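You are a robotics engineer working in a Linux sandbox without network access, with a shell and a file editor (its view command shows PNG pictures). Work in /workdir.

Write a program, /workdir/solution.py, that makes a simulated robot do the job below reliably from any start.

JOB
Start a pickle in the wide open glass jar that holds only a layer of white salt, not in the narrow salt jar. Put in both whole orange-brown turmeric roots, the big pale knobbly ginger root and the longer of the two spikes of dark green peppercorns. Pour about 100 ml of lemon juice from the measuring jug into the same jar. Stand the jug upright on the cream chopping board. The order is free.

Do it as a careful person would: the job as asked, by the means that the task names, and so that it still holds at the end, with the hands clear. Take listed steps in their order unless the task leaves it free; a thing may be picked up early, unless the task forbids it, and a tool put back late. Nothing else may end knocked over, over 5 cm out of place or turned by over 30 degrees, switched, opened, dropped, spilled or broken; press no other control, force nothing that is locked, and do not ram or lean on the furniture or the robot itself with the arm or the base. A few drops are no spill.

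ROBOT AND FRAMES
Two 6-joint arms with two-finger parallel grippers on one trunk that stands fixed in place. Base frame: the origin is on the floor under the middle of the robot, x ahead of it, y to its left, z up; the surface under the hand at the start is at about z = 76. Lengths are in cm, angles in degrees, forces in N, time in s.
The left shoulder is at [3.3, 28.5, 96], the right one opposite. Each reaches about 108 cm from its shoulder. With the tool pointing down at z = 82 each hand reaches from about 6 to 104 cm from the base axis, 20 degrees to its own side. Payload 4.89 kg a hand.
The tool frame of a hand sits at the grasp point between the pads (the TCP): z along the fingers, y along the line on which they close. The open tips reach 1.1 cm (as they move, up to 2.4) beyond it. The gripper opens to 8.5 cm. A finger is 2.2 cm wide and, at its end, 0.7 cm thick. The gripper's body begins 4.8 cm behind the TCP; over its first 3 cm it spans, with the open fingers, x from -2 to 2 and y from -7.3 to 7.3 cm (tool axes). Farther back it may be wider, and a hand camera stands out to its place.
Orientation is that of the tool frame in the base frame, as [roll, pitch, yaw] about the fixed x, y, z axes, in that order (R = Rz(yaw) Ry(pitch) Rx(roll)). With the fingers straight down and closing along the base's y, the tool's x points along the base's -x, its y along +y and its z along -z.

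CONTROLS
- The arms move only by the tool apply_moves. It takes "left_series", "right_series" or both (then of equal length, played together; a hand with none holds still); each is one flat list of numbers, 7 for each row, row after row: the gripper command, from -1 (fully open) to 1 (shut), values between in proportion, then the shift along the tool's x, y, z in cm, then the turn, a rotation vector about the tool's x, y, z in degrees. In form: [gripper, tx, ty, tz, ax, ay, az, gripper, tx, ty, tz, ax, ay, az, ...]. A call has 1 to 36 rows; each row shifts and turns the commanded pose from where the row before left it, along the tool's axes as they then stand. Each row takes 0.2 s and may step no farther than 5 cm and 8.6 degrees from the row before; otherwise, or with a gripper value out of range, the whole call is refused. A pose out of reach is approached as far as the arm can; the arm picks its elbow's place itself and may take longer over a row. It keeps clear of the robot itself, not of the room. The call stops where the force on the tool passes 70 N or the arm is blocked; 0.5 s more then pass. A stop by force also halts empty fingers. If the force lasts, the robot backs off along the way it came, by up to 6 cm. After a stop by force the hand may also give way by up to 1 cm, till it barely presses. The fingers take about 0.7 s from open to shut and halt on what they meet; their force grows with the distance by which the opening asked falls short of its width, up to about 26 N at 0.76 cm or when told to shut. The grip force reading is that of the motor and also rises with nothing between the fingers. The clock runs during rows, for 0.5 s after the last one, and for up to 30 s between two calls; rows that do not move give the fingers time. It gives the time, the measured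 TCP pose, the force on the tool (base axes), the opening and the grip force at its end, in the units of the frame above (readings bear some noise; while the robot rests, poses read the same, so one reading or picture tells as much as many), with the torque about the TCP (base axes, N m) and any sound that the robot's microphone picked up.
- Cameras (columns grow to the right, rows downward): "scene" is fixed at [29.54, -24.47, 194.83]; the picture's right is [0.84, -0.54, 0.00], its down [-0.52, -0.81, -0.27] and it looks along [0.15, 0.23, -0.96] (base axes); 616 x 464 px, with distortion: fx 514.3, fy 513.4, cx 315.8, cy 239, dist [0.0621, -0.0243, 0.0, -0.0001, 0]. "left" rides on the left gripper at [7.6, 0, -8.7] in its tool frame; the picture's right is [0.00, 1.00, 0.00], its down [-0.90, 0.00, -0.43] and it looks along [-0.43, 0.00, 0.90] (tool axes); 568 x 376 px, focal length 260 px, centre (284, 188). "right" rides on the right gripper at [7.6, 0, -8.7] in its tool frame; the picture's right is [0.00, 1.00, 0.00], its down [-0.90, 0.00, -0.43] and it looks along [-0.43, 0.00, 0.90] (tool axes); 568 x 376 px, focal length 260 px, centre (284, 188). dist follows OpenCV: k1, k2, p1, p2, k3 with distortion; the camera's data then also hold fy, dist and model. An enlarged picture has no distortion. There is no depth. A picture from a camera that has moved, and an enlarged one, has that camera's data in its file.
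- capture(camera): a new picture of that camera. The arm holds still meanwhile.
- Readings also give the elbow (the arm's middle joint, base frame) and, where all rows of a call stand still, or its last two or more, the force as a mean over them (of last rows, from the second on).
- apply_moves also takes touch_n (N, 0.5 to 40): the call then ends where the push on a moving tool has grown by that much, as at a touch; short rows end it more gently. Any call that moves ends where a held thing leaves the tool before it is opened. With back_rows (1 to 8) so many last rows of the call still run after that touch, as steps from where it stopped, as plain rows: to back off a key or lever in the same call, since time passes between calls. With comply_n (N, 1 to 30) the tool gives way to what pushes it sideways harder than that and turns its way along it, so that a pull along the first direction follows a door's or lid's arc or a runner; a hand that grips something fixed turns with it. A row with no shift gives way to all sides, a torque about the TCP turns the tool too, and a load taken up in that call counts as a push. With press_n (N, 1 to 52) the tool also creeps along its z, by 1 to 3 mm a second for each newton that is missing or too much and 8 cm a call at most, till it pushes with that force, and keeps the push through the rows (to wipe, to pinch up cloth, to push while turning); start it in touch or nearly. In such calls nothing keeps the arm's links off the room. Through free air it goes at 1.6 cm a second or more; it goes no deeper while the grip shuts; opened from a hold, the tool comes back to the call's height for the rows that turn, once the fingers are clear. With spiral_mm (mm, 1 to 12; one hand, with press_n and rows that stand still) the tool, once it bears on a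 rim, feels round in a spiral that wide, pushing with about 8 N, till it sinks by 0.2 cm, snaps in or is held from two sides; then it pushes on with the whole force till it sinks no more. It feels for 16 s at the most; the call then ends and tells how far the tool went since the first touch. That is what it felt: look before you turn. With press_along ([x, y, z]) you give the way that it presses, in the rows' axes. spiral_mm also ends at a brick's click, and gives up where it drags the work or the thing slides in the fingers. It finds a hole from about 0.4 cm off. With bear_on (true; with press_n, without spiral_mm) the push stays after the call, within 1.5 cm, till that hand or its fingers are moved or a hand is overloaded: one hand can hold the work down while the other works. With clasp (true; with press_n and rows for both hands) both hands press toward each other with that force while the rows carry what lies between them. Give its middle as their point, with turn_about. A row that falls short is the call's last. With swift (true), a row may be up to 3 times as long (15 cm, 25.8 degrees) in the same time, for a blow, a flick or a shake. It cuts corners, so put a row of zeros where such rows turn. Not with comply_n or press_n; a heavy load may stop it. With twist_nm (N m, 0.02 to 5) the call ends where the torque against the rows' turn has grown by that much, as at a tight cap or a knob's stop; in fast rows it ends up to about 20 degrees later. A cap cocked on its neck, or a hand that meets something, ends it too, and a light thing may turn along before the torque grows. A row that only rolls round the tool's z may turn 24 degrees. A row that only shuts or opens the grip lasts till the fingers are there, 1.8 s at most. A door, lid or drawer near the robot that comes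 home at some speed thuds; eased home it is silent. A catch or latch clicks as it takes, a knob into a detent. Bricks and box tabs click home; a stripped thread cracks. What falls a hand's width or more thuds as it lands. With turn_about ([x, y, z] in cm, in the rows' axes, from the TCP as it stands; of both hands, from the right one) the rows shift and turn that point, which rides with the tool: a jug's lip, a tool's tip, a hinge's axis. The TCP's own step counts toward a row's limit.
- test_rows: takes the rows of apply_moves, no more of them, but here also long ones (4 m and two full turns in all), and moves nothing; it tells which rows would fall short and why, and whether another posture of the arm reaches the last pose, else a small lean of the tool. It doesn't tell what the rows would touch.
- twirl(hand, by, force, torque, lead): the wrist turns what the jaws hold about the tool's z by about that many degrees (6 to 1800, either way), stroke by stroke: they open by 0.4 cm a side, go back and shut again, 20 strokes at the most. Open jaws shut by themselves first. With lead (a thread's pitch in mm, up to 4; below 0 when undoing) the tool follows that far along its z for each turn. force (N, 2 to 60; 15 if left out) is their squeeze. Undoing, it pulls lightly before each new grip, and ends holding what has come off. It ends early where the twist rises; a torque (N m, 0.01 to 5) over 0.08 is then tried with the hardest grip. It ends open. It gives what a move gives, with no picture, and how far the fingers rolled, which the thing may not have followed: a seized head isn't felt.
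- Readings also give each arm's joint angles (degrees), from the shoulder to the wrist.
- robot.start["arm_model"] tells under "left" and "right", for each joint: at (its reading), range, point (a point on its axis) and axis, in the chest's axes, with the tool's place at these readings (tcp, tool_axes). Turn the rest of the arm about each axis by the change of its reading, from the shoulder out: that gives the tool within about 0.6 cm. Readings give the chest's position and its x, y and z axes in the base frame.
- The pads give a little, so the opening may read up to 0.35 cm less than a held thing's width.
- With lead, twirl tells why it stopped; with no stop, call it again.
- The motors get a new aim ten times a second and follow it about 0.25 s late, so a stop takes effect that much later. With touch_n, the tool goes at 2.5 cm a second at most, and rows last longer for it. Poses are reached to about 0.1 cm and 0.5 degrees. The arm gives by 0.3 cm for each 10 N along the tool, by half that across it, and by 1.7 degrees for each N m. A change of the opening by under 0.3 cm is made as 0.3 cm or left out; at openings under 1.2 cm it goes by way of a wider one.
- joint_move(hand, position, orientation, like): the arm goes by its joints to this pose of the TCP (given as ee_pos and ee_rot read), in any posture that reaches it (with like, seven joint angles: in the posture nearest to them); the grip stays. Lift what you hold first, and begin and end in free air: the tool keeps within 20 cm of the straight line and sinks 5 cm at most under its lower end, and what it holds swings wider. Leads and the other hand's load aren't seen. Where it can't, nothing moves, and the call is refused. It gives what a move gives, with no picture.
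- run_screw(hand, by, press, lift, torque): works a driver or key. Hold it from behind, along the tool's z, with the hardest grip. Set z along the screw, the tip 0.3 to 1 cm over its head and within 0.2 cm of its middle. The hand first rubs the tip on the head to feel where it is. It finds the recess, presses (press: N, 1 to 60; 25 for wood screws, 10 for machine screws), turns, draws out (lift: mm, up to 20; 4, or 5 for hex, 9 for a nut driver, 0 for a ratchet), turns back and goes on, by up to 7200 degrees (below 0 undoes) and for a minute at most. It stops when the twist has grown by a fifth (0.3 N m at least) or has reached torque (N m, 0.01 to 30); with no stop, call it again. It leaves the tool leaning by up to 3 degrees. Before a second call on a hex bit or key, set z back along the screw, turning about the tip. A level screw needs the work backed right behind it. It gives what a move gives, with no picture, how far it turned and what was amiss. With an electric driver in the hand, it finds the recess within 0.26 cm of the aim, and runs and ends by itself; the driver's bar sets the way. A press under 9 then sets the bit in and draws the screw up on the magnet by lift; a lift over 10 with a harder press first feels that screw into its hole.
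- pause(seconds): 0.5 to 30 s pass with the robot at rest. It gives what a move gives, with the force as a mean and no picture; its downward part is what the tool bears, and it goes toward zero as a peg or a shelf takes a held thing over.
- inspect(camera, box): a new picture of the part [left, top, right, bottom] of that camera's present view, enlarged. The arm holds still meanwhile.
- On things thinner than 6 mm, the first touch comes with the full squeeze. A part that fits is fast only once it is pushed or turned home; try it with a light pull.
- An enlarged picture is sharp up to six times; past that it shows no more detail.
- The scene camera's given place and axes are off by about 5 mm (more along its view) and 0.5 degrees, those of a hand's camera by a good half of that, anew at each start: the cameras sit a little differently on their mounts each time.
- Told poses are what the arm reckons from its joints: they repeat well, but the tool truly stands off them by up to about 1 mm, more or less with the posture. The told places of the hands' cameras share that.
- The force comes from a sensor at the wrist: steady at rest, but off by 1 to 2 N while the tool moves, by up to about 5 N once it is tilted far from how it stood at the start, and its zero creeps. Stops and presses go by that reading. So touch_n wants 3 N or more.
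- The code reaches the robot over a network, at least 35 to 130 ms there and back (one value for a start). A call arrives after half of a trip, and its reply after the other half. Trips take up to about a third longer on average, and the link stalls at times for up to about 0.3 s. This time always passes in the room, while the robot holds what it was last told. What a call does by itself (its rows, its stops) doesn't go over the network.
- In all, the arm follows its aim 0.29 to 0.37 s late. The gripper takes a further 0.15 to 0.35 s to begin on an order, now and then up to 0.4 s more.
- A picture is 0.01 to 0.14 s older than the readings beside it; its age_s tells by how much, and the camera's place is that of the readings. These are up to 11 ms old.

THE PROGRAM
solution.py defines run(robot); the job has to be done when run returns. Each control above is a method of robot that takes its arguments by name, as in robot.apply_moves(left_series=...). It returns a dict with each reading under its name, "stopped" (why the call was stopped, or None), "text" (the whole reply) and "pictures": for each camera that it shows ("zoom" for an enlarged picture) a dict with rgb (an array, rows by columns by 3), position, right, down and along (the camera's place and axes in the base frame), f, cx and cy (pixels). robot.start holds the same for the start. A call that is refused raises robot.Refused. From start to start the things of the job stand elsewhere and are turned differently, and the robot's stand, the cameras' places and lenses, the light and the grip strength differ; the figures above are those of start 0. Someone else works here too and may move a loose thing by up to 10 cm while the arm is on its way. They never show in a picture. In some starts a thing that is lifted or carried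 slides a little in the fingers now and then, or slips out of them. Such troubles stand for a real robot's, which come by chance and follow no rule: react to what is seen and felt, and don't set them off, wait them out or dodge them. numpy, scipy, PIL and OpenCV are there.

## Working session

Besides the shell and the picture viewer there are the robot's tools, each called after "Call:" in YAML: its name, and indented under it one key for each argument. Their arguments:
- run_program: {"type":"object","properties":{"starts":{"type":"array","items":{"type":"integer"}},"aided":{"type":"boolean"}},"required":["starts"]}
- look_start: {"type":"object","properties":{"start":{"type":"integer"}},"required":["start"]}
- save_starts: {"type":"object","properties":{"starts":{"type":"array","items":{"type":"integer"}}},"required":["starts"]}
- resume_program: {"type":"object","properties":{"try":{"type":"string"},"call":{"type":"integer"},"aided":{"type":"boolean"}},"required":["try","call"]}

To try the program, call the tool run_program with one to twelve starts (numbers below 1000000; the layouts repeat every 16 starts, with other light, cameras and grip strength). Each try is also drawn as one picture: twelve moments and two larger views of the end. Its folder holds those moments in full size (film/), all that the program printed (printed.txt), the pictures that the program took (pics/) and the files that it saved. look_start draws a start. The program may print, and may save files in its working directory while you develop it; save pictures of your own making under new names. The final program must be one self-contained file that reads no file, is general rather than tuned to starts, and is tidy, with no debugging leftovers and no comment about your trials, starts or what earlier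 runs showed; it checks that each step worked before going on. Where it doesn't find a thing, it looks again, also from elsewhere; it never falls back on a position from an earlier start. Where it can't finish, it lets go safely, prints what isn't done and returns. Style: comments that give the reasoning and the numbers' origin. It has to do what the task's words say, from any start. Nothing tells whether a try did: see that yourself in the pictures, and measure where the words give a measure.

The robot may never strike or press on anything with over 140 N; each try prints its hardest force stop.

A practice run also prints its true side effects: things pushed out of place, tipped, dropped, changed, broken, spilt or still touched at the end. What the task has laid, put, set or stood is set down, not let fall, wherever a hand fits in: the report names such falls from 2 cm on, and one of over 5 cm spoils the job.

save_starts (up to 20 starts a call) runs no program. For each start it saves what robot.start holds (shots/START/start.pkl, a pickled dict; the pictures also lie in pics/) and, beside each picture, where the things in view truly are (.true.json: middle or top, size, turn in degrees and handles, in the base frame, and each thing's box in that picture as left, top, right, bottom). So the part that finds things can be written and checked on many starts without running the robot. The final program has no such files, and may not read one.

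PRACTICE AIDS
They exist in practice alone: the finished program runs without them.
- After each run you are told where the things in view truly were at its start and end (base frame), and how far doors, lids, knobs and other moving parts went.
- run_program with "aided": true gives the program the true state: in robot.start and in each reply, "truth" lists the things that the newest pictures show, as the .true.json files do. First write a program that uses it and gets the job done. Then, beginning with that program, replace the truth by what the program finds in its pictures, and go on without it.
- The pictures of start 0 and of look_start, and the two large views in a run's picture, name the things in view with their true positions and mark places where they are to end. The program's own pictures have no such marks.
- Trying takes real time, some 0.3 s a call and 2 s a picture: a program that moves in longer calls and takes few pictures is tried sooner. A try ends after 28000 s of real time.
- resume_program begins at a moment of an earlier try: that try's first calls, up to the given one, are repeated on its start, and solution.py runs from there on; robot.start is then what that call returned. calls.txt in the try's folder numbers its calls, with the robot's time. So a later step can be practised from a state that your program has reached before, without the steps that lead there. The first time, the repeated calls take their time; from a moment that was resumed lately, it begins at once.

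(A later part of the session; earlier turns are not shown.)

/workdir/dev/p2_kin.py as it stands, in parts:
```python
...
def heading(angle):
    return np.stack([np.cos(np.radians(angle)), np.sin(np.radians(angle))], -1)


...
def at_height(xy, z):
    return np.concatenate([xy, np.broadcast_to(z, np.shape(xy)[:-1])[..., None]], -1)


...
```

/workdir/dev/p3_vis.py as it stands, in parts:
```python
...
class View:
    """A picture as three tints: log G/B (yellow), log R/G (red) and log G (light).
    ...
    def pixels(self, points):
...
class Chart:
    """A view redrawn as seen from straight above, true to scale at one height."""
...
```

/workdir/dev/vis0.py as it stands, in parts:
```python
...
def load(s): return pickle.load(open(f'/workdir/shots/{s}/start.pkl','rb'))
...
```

```bash
cd /workdir; cat dev/p7_job.py dev/shim.py dev/pourtest.py; cat dev/vis0.py dev/mont.py dev/tv.py
```

```text
# ----------------------------------------------------------------------------- the job

WORK_CENTRE, WORK_HALF = np.array([62.0, -10.0]), 45.0      # what the two hands reach


def cylinder_points(centre, radius, foot, top):
    ring = centre + radius * heading(np.arange(0, 360, 30))
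    return np.concatenate([at_height(ring, foot), at_height(ring, top)])


class Job:
    def __init__(self, robot):
        self.arms = Arms(robot)
        self.hand = None            # the one that is not parked
        self.load = None
        self.board = self.jar = self.jug = None
        self.bystanders = []

    def obstacles(self, jar=True, jug=True):
        found = list(self.bystanders)
        if jar and self.jar is not None:
            found.append((*self.jar, JAR_RADIUS, JAR_RIM))
        if jug and self.jug is not None:
            top = TABLE + JUG_HEIGHT
            found.append((*self.jug.centre, JUG_LIP, top))
            found.append((*(self.jug.centre - 6.5 * heading(self.jug.spout)), 2.0, top))
        return found

    def travel(self, hand, goal, obstacles=None, upright=False):
        if self.hand not in (hand, None):
            self.park()
        self.hand = hand
        carried = self.load.with_hand() if self.load else hand_points(8.5)
        route = find_route(hand, self.arms.pose[hand], goal, carried,
                           self.obstacles() if obstacles is None else obstacles, upright)
        if route is None:
            raise Trouble("no free way for the arm")
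        if not self.arms.follow(hand, route, gently=upright):
            raise Trouble(f"the {hand} hand stopped on its way: {self.arms.reading['stopped']}")

    def park(self):
        if self.hand:
            self.travel(self.hand, PARKED[self.hand])
        self.hand = None

    def hover_over(self, point, distance, hands=HANDS):
        """Bring an empty hand over a point: the one at work if it reaches well."""
        options = []
        for hand, yaw in product(hands, range(-180, 180, 20)):
            pose = look_pose(hand, point, yaw, distance)
            cost = (np.hypot(*pose[3:5]) + 0.05 * abs(wrap(yaw - self.arms.pose[hand][5]))
                    + 12 * (hand != self.hand) + 0.1 * apart(point, SHOULDER[hand]))
            if slack(hand, pose) > 3 and room(hand, pose[None], hand_points(8.5),
                                              self.obstacles()).min() > 2:
                options.append((cost, hand, pose))
        if not options:
            raise Trouble("a place to be looked at is out of reach")
        _, hand, pose = min(options, key=lambda option: option[0])
        self.arms.opening[hand] = 8.5
        self.travel(hand, pose)

    def look_for_jar(self):
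        view = self.arms.look(self.hand, self.load, cylinder_points(self.jar, 9, TABLE, JAR_RIM))
        self.jar = find_jar(view, self.jar)

    def look_for_jug(self):
        view = self.arms.look(self.hand, None,
                              cylinder_points(self.jug.centre, 9, TABLE, TABLE + JUG_HEIGHT))
        self.jug = find_jug(view, self.jug.centre)

    def survey(self):
        for hand in HANDS:
            self.hand = hand
            self.park()
        view = self.arms.look("scene")
        self.board = find_board(view, WORK_CENTRE, WORK_HALF)
        self.bystanders = find_pickle_jars(view, WORK_CENTRE, WORK_HALF)
        self.jar, self.jug = find_jar(view, None), find_jug(view, None)
        self.hints = {kind: TRUE(kind) for kind in THICKNESS}

    def take(self, kind, place):
        self.hover_over(at_height(place, TABLE), 20)
        for _ in range(4):
            view = self.arms.look(self.hand)
            self.board = find_board(view, self.board.centre, 10) or self.board
            found = find_solids(view, kind, place, 14, self.board, 0.08)
            if not found:
                raise Trouble(f"the {kind} is not in sight")
            place = found[0].centre
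            picks = plan_picks(found[0], self.arms.pose, self.obstacles())
            pick = next((p for p in picks[:30]
                         if plan_lowering(p.hand, p.load, self.jar, self.obstacles(jar=False))), None)
            if pick is None:
                raise Trouble(f"no hand can take the {kind} to the jar")
            now = self.arms.pose[pick.hand]
            if np.linalg.norm(now[:3] - pick.hover[:3]) < 2.5 and abs(wrap(now[5] - pick.hover[5])) < 25:
                break
            self.arms.opening[pick.hand] = 8.5
            self.travel(pick.hand, pick.hover)
        hand = pick.hand
        DBG(self,'pick',kind,pick.hand,pick.grasp,pick.load.width)
        self.arms.opening[hand] = pick.opening
        self.arms.line(hand, pick.hover)
        self.arms.line(hand, pick.grasp + 0.4 * (pick.hover - pick.grasp) * [1, 1, 1, 0, 0, 0])
        if not self.arms.line(hand, pick.grasp, 0.5, touch=5):
            raise Trouble("touch")
        self.arms.set_fingers(hand, 0)
        DBG(self,'gripped',self.arms.gap(hand))
        self.load = pick.load
        self.load.width = self.arms.gap(hand)
        self.arms.line(hand, pick.hover)
        self.arms.look(hand, self.load)
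        DBG(self,'lifted',self.arms.gap(hand))

    def lower_into_jar(self, kind):
        hand, load = self.hand, self.load
        _, lean, offset, yaw = plan_lowering(hand, load, self.jar, self.obstacles(jar=False))
        self.travel(hand, look_pose(hand, at_height(self.jar, JAR_RIM), yaw, 13))
        self.look_for_jar()
        over, low = lowering_poses(load, self.jar, lean, offset, yaw)
        DBG(self,'lower',lean,offset,yaw)
        self.travel(hand, over)
        ok = self.arms.line(hand, low, 0.5, touch=4)
        self.arms.look(hand, load)
        DBG(self,'low',ok,self.arms.gap(hand),TRUE(kind,True))
        self.arms.set_fingers(hand, load.width + LET_GO)
        self.load = None
        self.arms.line(hand, over)
        self.hover_over(at_height(self.jar, JAR_RIM), 13, [hand])
        self.look_for_jar()
        DBG(self,'after',TRUE(kind,True))

    def jug_steps(self):
        self.hover_over(at_height(self.jug.centre, TABLE + JUG_HEIGHT), 14)
        self.look_for_jug()
        options = []
        for hand, side in product(HANDS, (1, -1)):
            grasp = jug_pose(self.jug.centre, TABLE, self.jug.spout, side)
            poses = np.array([grasp, raised(grasp, 10)])
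            spare = slack(hand, *poses)
            free = room(hand, poses, hand_points(6.5), self.obstacles(jug=False)).min()
            pours = plan_pour(hand, side, self.jar, 75, self.obstacles(False, False))
            stands = plan_stands(hand, side, self.board, self.obstacles(jug=False))
            DBG(self,'jugplan',hand,side,spare,free,pours[:1],[s[0] for s in stands[:1]])
            if spare > 1 and free > 1 and pours and stands:
                options.append((max(20 - spare, 0) + 5 * max(4 - free, 0) + pours[0][0] + stands[0][0],
                                hand, side, pours[0][1], stands[0][1]))
        _, hand, side, spout, stand = min(options, key=lambda o: o[0])
        grasp = jug_pose(self.jug.centre, TABLE, self.jug.spout, side)
        self.arms.opening[hand] = 6.5
        self.travel(hand, raised(grasp, 10))
        self.look_for_jug()
        self.arms.line(hand, raised(grasp, 5))
        self.look_for_jug()
        grasp = jug_pose(self.jug.centre, TABLE, self.jug.spout, side)
        self.arms.line(hand, raised(grasp, 5))
        self.arms.line(hand, grasp, 0.5, touch=5)
        self.arms.set_fingers(hand, 0)
        DBG(self,'jug held',self.arms.gap(hand))
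        self.load = jug_load(side)
        self.jug = None
        self.arms.follow(hand, [self.arms.pose[hand], raised(self.arms.pose[hand], 8)], gently=True)
        self.travel(hand, pour_pose(self.jar, spout, side, 0), upright=True)
        POUR(self, hand, side, spout)
        self.travel(hand, raised(stand, 7), upright=True)
        self.arms.look(hand, self.load)
        self.arms.line(hand, raised(stand, 1.2), 1.2)
        ok = self.arms.line(hand, raised(stand, -0.5), 0.12, touch=5)
        DBG(self,'set',ok,self.arms.measured(hand)[2]-stand[2],self.arms.reading[hand+'_force'])
        self.arms.set_fingers(hand, 6.5)
        self.load = None
        self.arms.line(hand, raised(stand, 7))
        self.arms.look(hand)
        self.park()


def run(robot):
    job = Job(robot)
    job.survey()
    for kind in ("turmeric", "spike", "ginger"):
        for place in job.hints[kind]:
            try:
                job.take(kind, place)
                job.lower_into_jar(kind)
            except Trouble as trouble:
                print("TROUBLE", kind, trouble)
                job.load = None
    job.jug_steps()

# ---------------- development shim
import pickle, sys, os
np.set_printoptions(precision=2, suppress=True, linewidth=200)
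LAST={'truth':[], 'n':0}; RES=[]
NAMES={'turmeric':'turmeric root','spike':'green pepper spike','ginger':'ginger root','jug':'measuring jug','jar':'wide jar'}
def TRUE(kind, full=False):
    T=[t for t in LAST['truth'] if t['name']==NAMES[kind] and t['size'][0]+t['size'][1]>7]
    return [(t['centre'],t['yaw'],t['tilt']) for t in T] if full else [np.array(t['centre'][:2]) for t in T]
def DBG(job,*a): print(f"[{job.arms.reading['time_s']:.0f}]",*[round(float(x),2) if isinstance(x,(float,np.floating)) else x for x in a])
_look=Arms.look
def look(self,camera,load=None,around=None):
    v=_look(self,camera,load,around); LAST['n']+=1
    f=sys._getframe(1); who=f.f_code.co_name+'-'+f.f_back.f_code.co_name
    pickle.dump(dict(pic=v.camera,hidden=self.hidden(camera,load) if camera in HANDS else (),truth=LAST['truth'],camera=camera,pose=self.measured(camera) if camera in HANDS else None,loaded=load is not None,time=self.reading['time_s']),open(f"v{LAST['n']:03d}_{who}.pkl",'wb'))
    return v
Arms.look=look
_play=Arms.play
def play(self,hand,poses,**o):
    ok=_play(self,hand,poses,**o); m=self.measured(hand); d=m-poses[-1]; d[5]=wrap(d[5])
    if ok: RES.append(d)
    else: print('  !! play',self.reading['time_s'],sys._getframe(2).f_code.co_name,(self.reading['stopped'] or '')[:110],d,self.reading[hand+'_force'],[l[:150] for l in self.reading['text'].split('\n') if 'reach' in l])
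    h=[l for l in self.reading['text'].split('\n') if l.startswith('heard')]
    if h: print('  ',self.reading['time_s'],h)
    return ok
Arms.play=play
class Spy:
    def __init__(s,r): s.r=r; s.start=r.start; s.Refused=r.Refused; LAST['truth']=r.start.get('truth',[])
    def __getattr__(s,n):
        def f(**k):
            r=getattr(s.r,n)(**k)
            if 'truth' in r: LAST['truth']=r['truth']
            return r
        return f
_run=run
def run(robot):
    try: _run(Spy(robot))
    finally:
        if RES: print('residual mean',np.mean(RES,0),'sd',np.std(RES,0),'max',np.abs(RES).max(0),'last',np.mean(RES[-8:],0))

def side_photo(job,hand,tag):
    pass
def POUR(job,hand,side,spout):
    A=job.arms; jar=job.jar
    def own():
        P=to_base(A.measured(hand),job.load.points); A.look(hand,None,P[:24]); A.look(hand); 
    own(); job.look_for_jar()
    pp=lambda t: pour_pose(jar,spout,side,t)
    A.follow(hand,[pp(t) for t in (0,15,35,40)],gently=True)
    A.look(hand)
    tilts=[*np.linspace(40,61,13),*[61]*12,57,50,43,37]
    A.play(hand,np.array([pp(t) for t in tilts])); DBG(job,'poured',TRUE('jug',True))
    A.follow(hand,[pp(t) for t in (37,35,15,0)],gently=True)
    own(); DBG(job,'back',TRUE('jug',True))
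import numpy as np, cv2, pickle, json
def project(pic,P):
    d=np.asarray(P,float)-pic['position']
    z=np.maximum(d@pic['along'],1e-3); x=d@pic['right']/z; y=d@pic['down']/z
    if pic.get('dist') is not None:
        k1,k2,p1,p2,k3=pic['dist']; r2=np.minimum(x*x+y*y,2); k=1+r2*(k1+r2*(k2+r2*k3))
        x,y=x*k+2*p1*x*y+p2*(r2+2*x*x),y*k+p1*(r2+2*y*y)+2*p2*x*y
    return np.stack([pic['f']*x+pic['cx'],pic.get('fy',pic['f'])*y+pic['cy']],-1)
def ray(pic,u,v,z):
    d=pic['along']+pic['right']*(u-pic['cx'])/pic['f']+pic['down']*(v-pic['cy'])/pic['f']
    return pic['position']+d*(z-pic['position'][2])/d[2]
def load(s): return pickle.load(open(f'/workdir/shots/{s}/start.pkl','rb'))
def things(s,c='scene'): return json.load(open(f'/workdir/shots/{s}/pics/000_{c}.true.json'))['things']
import sys,cv2,numpy as np
out=sys.argv[1]; cols=int(sys.argv[2]); sc=float(sys.argv[3]); fs=sys.argv[4:]
ims=[cv2.imread(f) for f in fs]
H=max(i.shape[0] for i in ims); W=max(i.shape[1] for i in ims)
rows=(len(ims)+cols-1)//cols
S=np.zeros((rows*H,cols*W,3),np.uint8)
for k,(i,f) in enumerate(zip(ims,fs)):
    i=i.copy(); cv2.putText(i,f.split('/')[-1][:-4],(4,14),0,.5,(0,255,0),1)
    S[k//cols*H:k//cols*H+i.shape[0],k%cols*W:k%cols*W+i.shape[1]]=i
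cv2.imwrite(out,cv2.resize(S,None,fx=sc,fy=sc,interpolation=cv2.INTER_CUBIC if sc>1 else cv2.INTER_AREA))
import sys,time
for f in ('p1_head','p2_kin','p3_vis'): exec(open(f'/workdir/dev/{f}.py').read())
exec(open('dev/vis0.py').read())
np.set_printoptions(precision=2,suppress=True,linewidth=200)
C=np.array([62.,-10]); H=45
NAME={'turmeric':'turmeric root','spike':'green pepper spike','ginger':'ginger root'}
refs=[]
for s in range(56):
    t0=time.time()
    v=View(load(s)['pictures']['scene']); T=things(s)
    tr=lambda n:[np.array(t.get('centre',t.get('top'))[:2]) for t in T if t['name']==n]
    b=find_board(v,C,H); out=f'{s}: '
    out+='board '+(f"{apart(b.centre,tr('chopping board')[0]):.1f}/{b.yaw}" if b and tr('chopping board') else 'NONE')
    for k in NAME:
        F=find_solids(v,k,C,H,b,.2); out+=f' | {k} '+','.join(f"{min([apart(f.centre,p) for p in tr(NAME[k])]+[99]):.1f}({len(f.points)*.04:.0f})" for f in F)
    out+=' | jug '+','.join(f"{min([apart(f,p) for p in tr('measuring jug')]+[99]):.1f}" for f in find_juice(v,C,H))
    S=find_salt(v,C,H,b)
    out+=' | salt '+','.join(f"{min([apart(f,p) for p in tr('wide jar')]+[99]):.0f}" for f in S)
    out+=' | pj '+' '.join(f'{x:.0f},{y:.0f},{r:.0f}' for x,y,r,_ in find_pickle_jars(v,C,H))
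    if tr('wide jar'):
        ch=Chart(v,77,tr('wide jar')[0],2.5,.25); refs.append([np.median(ch.yellow),np.median(ch.red),np.median(ch.light)])
    print(out)
print(np.nanpercentile(refs,[5,25,50,75,95],axis=0).T, time.time()-t0)
```

```bash
cd /workdir; ls runs/009_start0 runs/009_start0/pics | head -80; cat runs/009_start0/printed.txt; cat > dev/vm.py <<'E'
import sys,pickle,cv2,numpy as np
out=sys.argv[1]; cols=int(sys.argv[2]); sc=float(sys.argv[3]); fs=sys.argv[4:]
ims=[]
for f in fs:
    d=pickle.load(open(f,'rb')); i=np.ascontiguousarray(d['pic']['rgb'][...,::-1])
    i=cv2.resize(i,(568,376)) if i.shape[:2]!=(376,568) else i
    cv2.putText(i,f.split('/')[-2][:12]+' '+f.split('/')[-1][:-4],(4,14),0,.5,(0,255,0),1); ims.append(i)
H,W=376,568; rows=(len(ims)+cols-1)//cols
S=np.zeros((rows*H,cols*W,3),np.uint8)
for k,i in enumerate(ims): S[k//cols*H:k//cols*H+H,k%cols*W:k%cols*W+W]=i
cv2.imwrite(out,cv2.resize(S,None,fx=sc,fy=sc,interpolation=cv2.INTER_CUBIC if sc>1 else cv2.INTER_AREA))
E
python3 dev/vm.py v/a.png 4 0.85 $(ls runs/009_start0/v*.pkl | head -16);python3 dev/vm.py v/b.png 4 0.85 $(ls runs/009_start0/v*.pkl | tail -n +17)
```

```text
runs/009_start0:
calls.txt
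film
film.png
pics
printed.txt
solution.py
v001_survey-run.pkl
v002_take-run.pkl
v003_take-run.pkl
v004_take-run.pkl
v005_look_for_jar-lower_into_jar.pkl
v006_lower_into_jar-run.pkl
v007_look_for_jar-lower_into_jar.pkl
v008_take-run.pkl
v009_take-run.pkl
v010_take-run.pkl
v011_look_for_jar-lower_into_jar.pkl
v012_lower_into_jar-run.pkl
v013_look_for_jar-lower_into_jar.pkl
v014_take-run.pkl
v015_take-run.pkl
v016_take-run.pkl
v017_take-run.pkl
v018_take-run.pkl
v019_take-run.pkl
v020_look_for_jar-lower_into_jar.pkl
v021_lower_into_jar-run.pkl
v022_look_for_jar-lower_into_jar.pkl
v023_look_for_jug-jug_steps.pkl
v024_look_for_jug-jug_steps.pkl
v025_look_for_jug-jug_steps.pkl
v026_own-POUR.pkl
v027_own-POUR.pkl
v028_look_for_jar-POUR.pkl
v029_POUR-jug_steps.pkl
v030_own-POUR.pkl
v031_own-POUR.pkl
v032_jug_steps-run.pkl
v033_jug_steps-run.pkl

runs/009_start0/pics:
000_left.json
000_left.png
000_right.json
000_right.png
000_scene.json
000_scene.png
003_scene.json
003_scene.png
005_right.json
005_right.png
009_left.json
009_left.png
017_left.json
017_left.png
020_zoom.json
020_zoom.png
023_left.json
023_left.png
028_zoom.json
028_zoom.png
031_left.json
031_left.png
033_left.json
033_left.png
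041_left.json
041_left.png
043_zoom.json
043_zoom.png
047_left.json
047_left.png
052_zoom.json
052_zoom.png
054_left.json
054_left.png
057_left.json
057_left.png
059_left.json
059_left.png
[17] pick turmeric left [  25.08   -9.41   78.58   -0.     -0.   -100.  ] 3.16
[25] gripped 2.6
[26] lifted 2.6
[30] lower 0 [-0.4  -0.2  -1.31] -150
[34] low True 2.56 [([62.6, 14.7, 88.1], -13.0, 1), ([59.3, -24.4, 76.8], -99.0, 7)]
   36.1 ['heard: thud']
[39] after [([59.1, 10.9, 78.7], 25.0, 112), ([59.3, -24.4, 76.8], -99.0, 7)]
[44] pick turmeric left [  59.72  -24.67   78.58   -0.     -0.   -180.  ] 3.04
[51] gripped 3.13
[52] lifted 3.13
[56] lower 0 [ 0.    0.2  -1.38] -150
[62] low True 3.13 [([59.1, 10.9, 78.6], 26.0, 113), ([61.0, 14.2, 88.0], -72.0, 6)]
   63.2 ['heard: thud']
[66] after [([59.2, 10.9, 78.6], 28.0, 114), ([65.0, 13.8, 77.9], 26.0, 3)]
TROUBLE spike the spike is not in sight
[83] pick ginger left [ 50.31 -37.78  78.58   0.     0.    90.  ] 4.56
[90] gripped 4.6
[92] lifted 4.6
[99] lower 70 [-0.8  -0.2   2.45] -150
[107] low True 4.51 [([61.7, 14.9, 89.2], -130.0, 75)]
[113] after [([59.6, 14.8, 80.4], -54.0, 112)]
[115] jugplan left 1 24.56 8.24 [(0, -180)] [3.0]
[115] jugplan left -1 55.21 8.24 [(0, -180)] [3.0]
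[115] jugplan right 1 27.49 8.24 [(np.float64(10.847959644333809), -40)] [3.0]
[115] jugplan right -1 27.86 8.24 [] [3.0]
[124] jug held 3.97
[147] poured [([70.6, 14.2, 97.0], 0.0, 37)]
[150] back [([80.5, 14.2, 90.4], 0.0, 0)]
  !! play 159.0 jug_steps stopped in row 7 (left hand): the force on the tool changed by as much as was asked; the commanded pose now li [ 0.18 -0.05  1.84  0.2  -0.7   0.2 ] [1.1, -0.7, -0.7] []
[159] set False 1.34 [1.1, -0.7, -0.7]
  !! play 166.1 travel  [ 0.22 -0.26  0.89  0.2   0.5  -0.4 ] [0.5, -0.6, 0.1] []
residual mean [ 0.   -0.06 -0.    0.04  0.1  -0.07] sd [0.05 0.04 0.08 0.12 0.21 0.13] max [0.14 0.12 0.43 0.3  0.8  0.3 ] last [ 0.   -0.07  0.04  0.05  0.15 -0.06]
Traceback (most recent call last):
  File "solution.py", line 941, in run
    try: _run(Spy(robot))
         ~~~~^^^^^^^^^^^^
  File "solution.py", line 904, in run
    job.jug_steps()
    ~~~~~~~~~~~~~^^
  File "solution.py", line 890, in jug_steps
    self.park()
    ~~~~~~~~~^^
  File "solution.py", line 759, in park
    self.travel(self.hand, PARKED[self.hand])
    ~~~~~~~~~~~^^^^^^^^^^^^^^^^^^^^^^^^^^^^^^
  File "solution.py", line 755, in travel
    raise Trouble(f"the {hand} hand stopped on its way: {self.arms.reading['stopped']}")
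<run_path>.Trouble: the left hand stopped on its way: None
```

View /workdir/v/a.png

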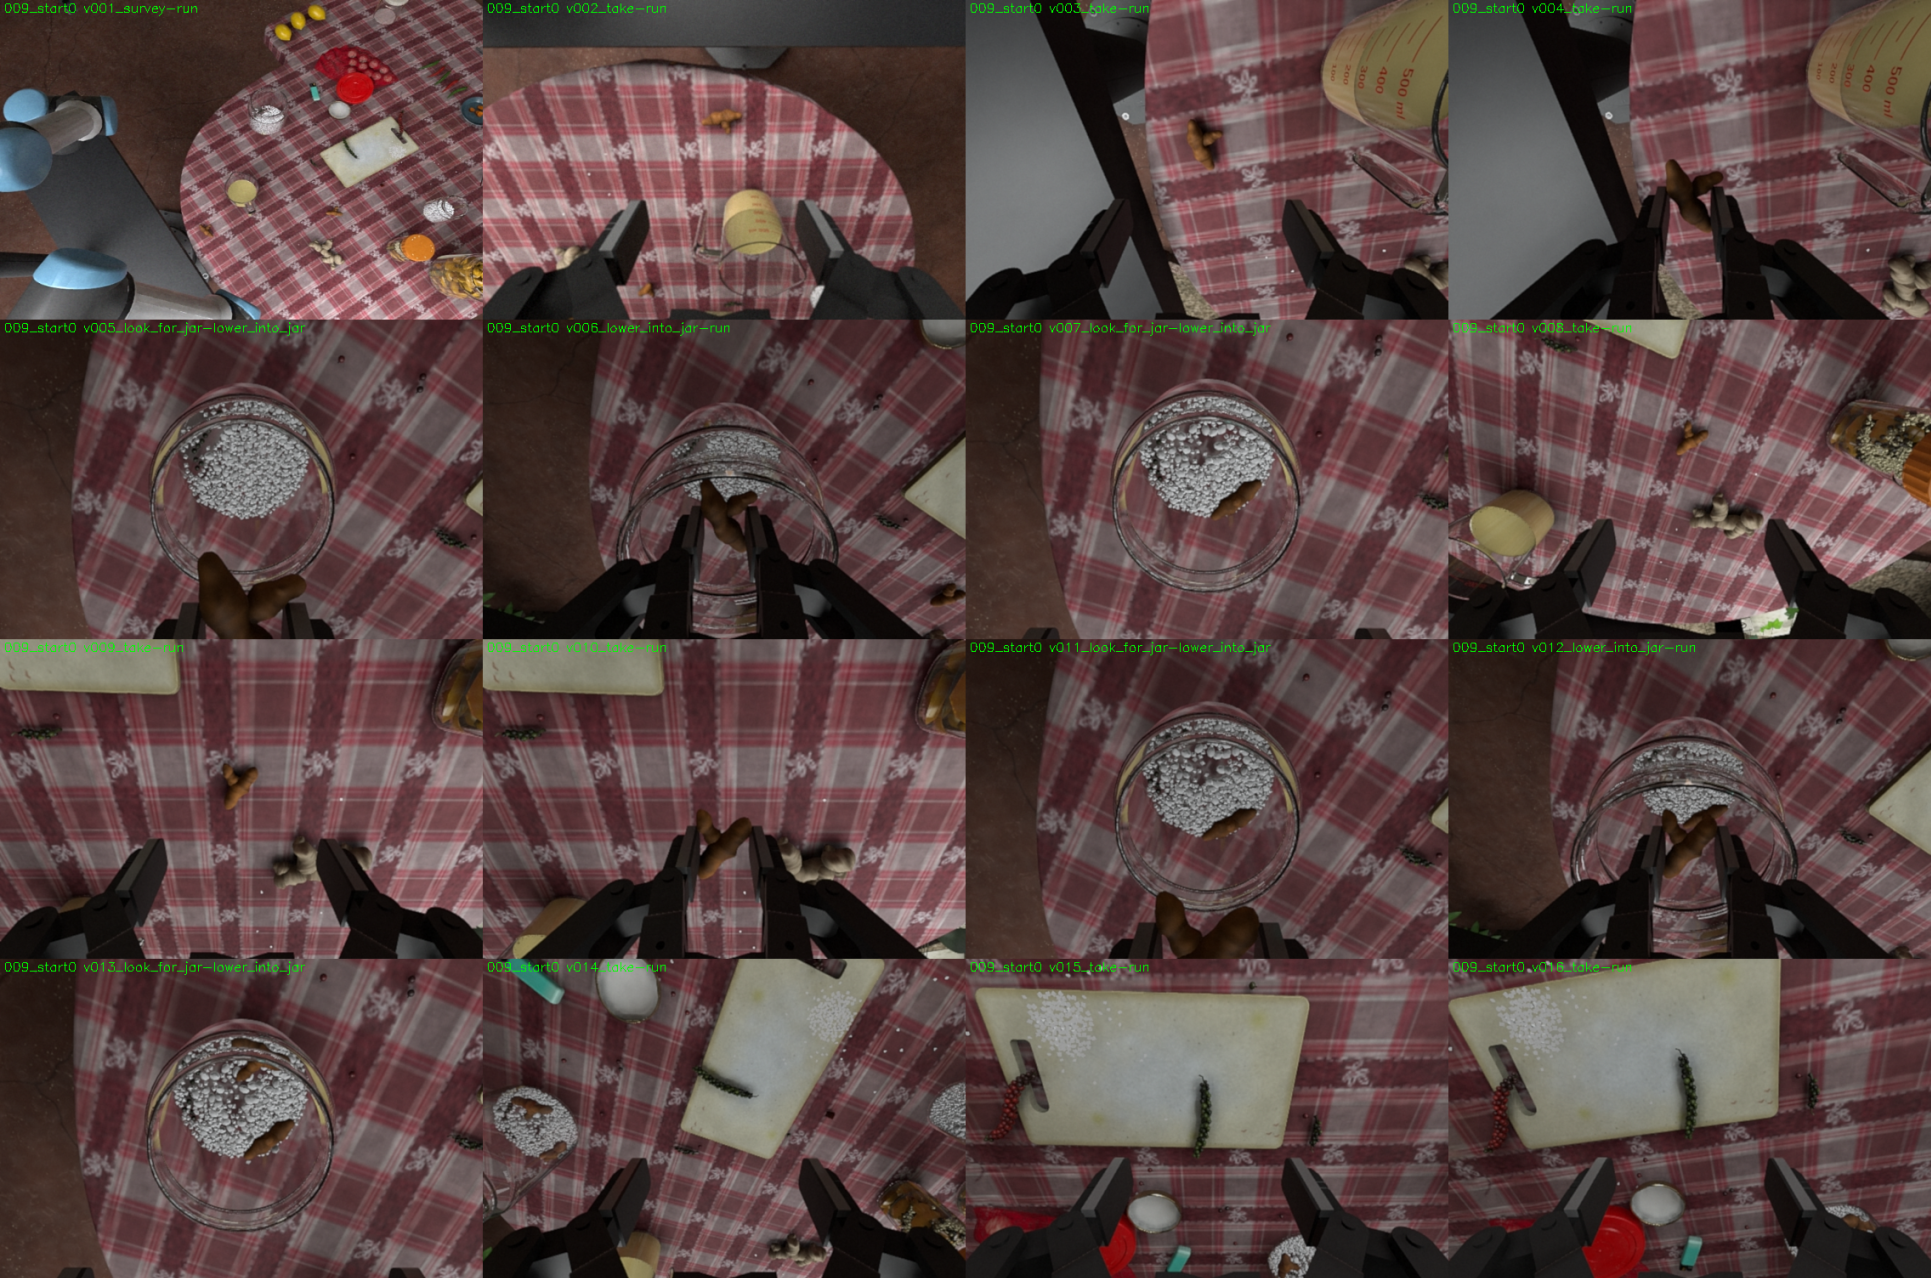

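View /workdir/v/b.png

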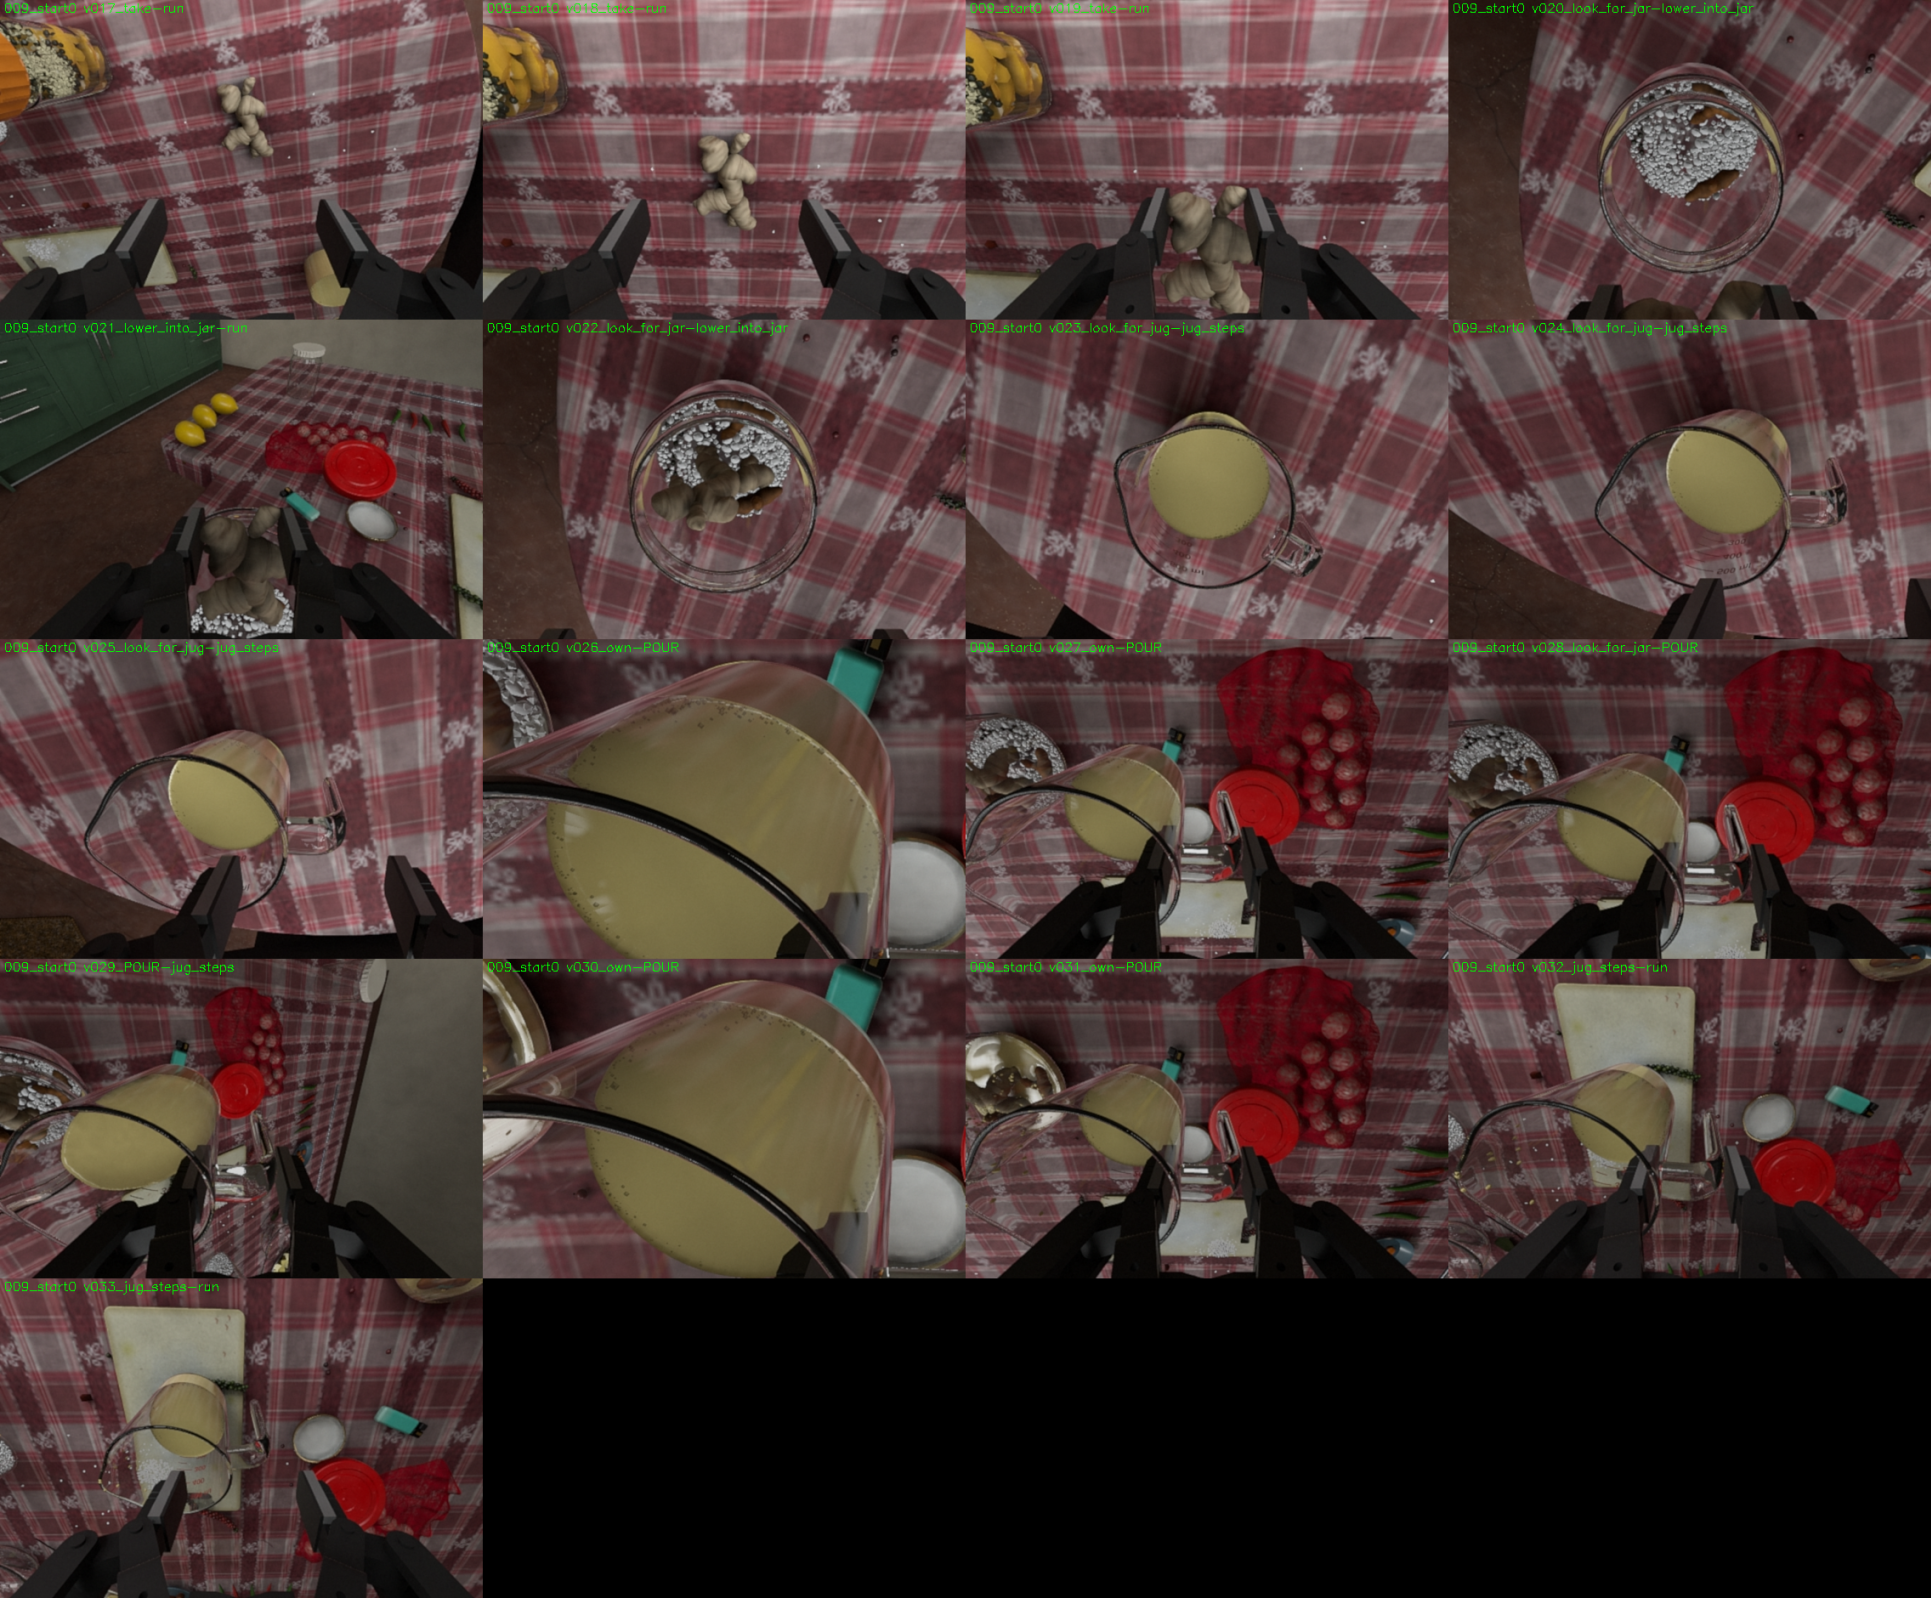

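```bash
cd /workdir; cat > dev/lib.py <<'E'
import sys,time,glob,pickle,json
for f in ('p1_head','p2_kin','p3_vis','p4_glass','p5_plan'): exec(open(f'/workdir/dev/{f}.py').read())
exec(open('/workdir/dev/vis0.py').read())
np.set_printoptions(precision=2,suppress=True,linewidth=200)
def V(f):
    d=pickle.load(open(f,'rb')); v=View(d['pic'],d['hidden']); v.d=d; return v
def T(v,n): return [t for t in v.d['truth'] if t['name']==n]
def g(a,lo,hi): return cv2.cvtColor((np.clip((np.nan_to_num(a,nan=lo)-lo)/(hi-lo),0,1)*255).astype(np.uint8),cv2.COLOR_GRAY2BGR)
def rgbchart(v,ch,z):
    w=(v.pixels(at_height(ch.xy,z))-.5).astype(np.float32)
    return cv2.remap(v.camera['rgb'][...,::-1].copy(),w,None,cv2.INTER_LINEAR)
E
cat > dev/t.py <<'E'
exec(open('/workdir/dev/lib.py').read())
rows=[]
for n in (14,15,16):
    v=V(glob.glob(f'runs/009_start0/v{n:03d}*')[0])
    c=np.array([t for t in T(v,'green pepper spike') if sum(t['size'][:2])>7][0]['centre'][:2])
    ch=Chart(v,77.4,c,10,.06)
    m=(ch.light<-.75)&(ch.red<.14)&(ch.yellow>.08)
    rows.append(np.hstack([rgbchart(v,ch,77.4),g(ch.yellow,-.2,.6),g(ch.red,-.3,.5),g(ch.light,-2.5,.3),g(m*1.,0,1)]))
    c0=Chart(v,77.4,c,.4,.06); print([np.percentile(a,[5,50,95]) for a in (c0.yellow,c0.red,c0.light)])
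cv2.imwrite('v/a.png',np.vstack(rows))
E
python3 dev/t.py
```

```text
[array([0.07, 0.1 , 0.27]), array([-0.09, -0.03, -0.02]), array([-1.22, -0.59, -0.2 ])]
[array([0.09, 0.18, 0.47]), array([-0.17, -0.07, -0.06]), array([-1.45, -0.75, -0.29])]
[array([0.09, 0.2 , 0.56]), array([-0.19, -0.09, -0.06]), array([-1.53, -0.79, -0.21])]
```

View /workdir/v/a.png

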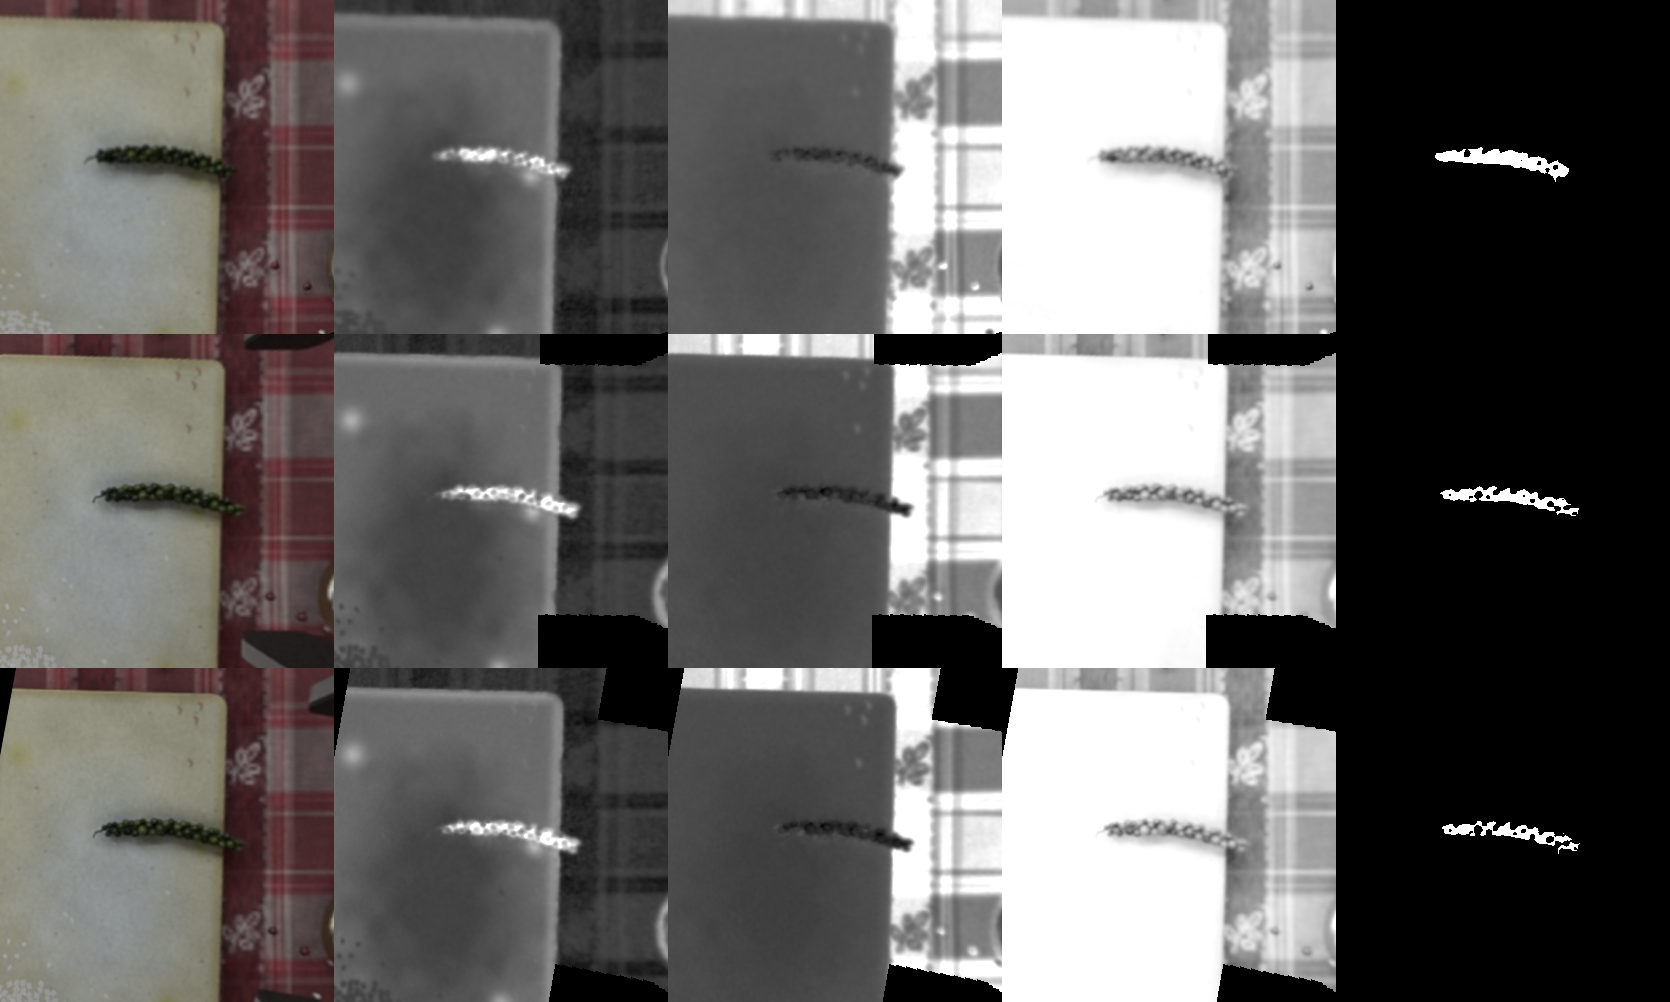

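```bash
cd /workdir; cat > dev/t.py <<'E'
exec(open('/workdir/dev/lib.py').read())
rows=[]
def red(v,ch,z): return ch.red+ch.light
for ns,name,z in (((5,7,6,22),'wide jar',91.2),((23,24,25,33),'measuring jug',87.6)):
  a=[];b=[]
  for n in ns:
    v=V(glob.glob(f'runs/009_start0/v{n:03d}*')[0])
    t=T(v,name)[0]; c=np.array(t['centre'][:2]); print(t)
    if 'jug' in name: c=c-1.36*heading(t['yaw'])
    zz=z+(2.2*0+ t['centre'][2]-81.8 if 'jug' in name else 0)
    ch=Chart(v,zz,c,9,.04)
    im=rgbchart(v,ch,zz); im=cv2.convertScaleAbs(im,alpha=1.7)
    for r in (5,6): 
        for an in range(0,360,30): cv2.circle(im,tuple(np.round(225+r/.04*heading(an)).astype(int).tolist()),1,(0,255,0),-1)
    cv2.circle(im,(225,225),2,(0,255,0),-1)
    a.append(im)
    R=np.nan_to_num(ch.red+ch.light,nan=0)
    k=cv2.getStructuringElement(cv2.MORPH_ELLIPSE,(15,15))
    b.append(g(cv2.morphologyEx(R,cv2.MORPH_BLACKHAT,k),0,1))
  rows+= [np.hstack(a),np.hstack(b)]
cv2.imwrite('v/a.png',np.vstack(rows))
E
python3 dev/t.py
```

```text
{'name': 'wide jar', 'centre': [61.4, 14.3, 83.6], 'size': [12.1, 12.1, 15.2], 'yaw': 82.0, 'tilt': 0, 'foot_top_z': [76.0, 91.2]}
{'name': 'wide jar', 'centre': [61.4, 14.3, 83.6], 'size': [12.1, 12.1, 15.2], 'yaw': 82.0, 'tilt': 0, 'foot_top_z': [76.0, 91.2]}
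{'name': 'wide jar', 'centre': [61.4, 14.3, 83.6], 'size': [12.1, 12.1, 15.2], 'yaw': 82.0, 'tilt': 0, 'foot_top_z': [76.0, 91.2]}
{'name': 'wide jar', 'centre': [61.4, 14.3, 83.6], 'size': [12.1, 12.1, 15.2], 'yaw': 82.0, 'tilt': 0, 'foot_top_z': [76.0, 91.2]}
{'name': 'measuring jug', 'centre': [39.8, -5.8, 81.8], 'size': [13.8, 9.6, 11.6], 'yaw': -101.0, 'tilt': 0, 'foot_top_z': [76.0, 87.6], 'handles': [[38.6, -12.0, 82.4]]}
{'name': 'measuring jug', 'centre': [39.8, -5.8, 81.8], 'size': [13.8, 9.6, 11.6], 'yaw': -101.0, 'tilt': 0, 'foot_top_z': [76.0, 87.6], 'handles': [[38.6, -12.0, 82.4]]}
{'name': 'measuring jug', 'centre': [39.8, -5.8, 81.8], 'size': [13.8, 9.6, 11.6], 'yaw': -101.0, 'tilt': 0, 'foot_top_z': [76.0, 87.6], 'handles': [[38.6, -12.0, 82.4]]}
{'name': 'measuring jug', 'centre': [78.8, -10.1, 83.3], 'size': [13.8, 9.6, 11.6], 'yaw': 99.0, 'tilt': 12, 'foot_top_z': [76.5, 90.0], 'handles': [[77.9, -3.9, 83.9]]}
```

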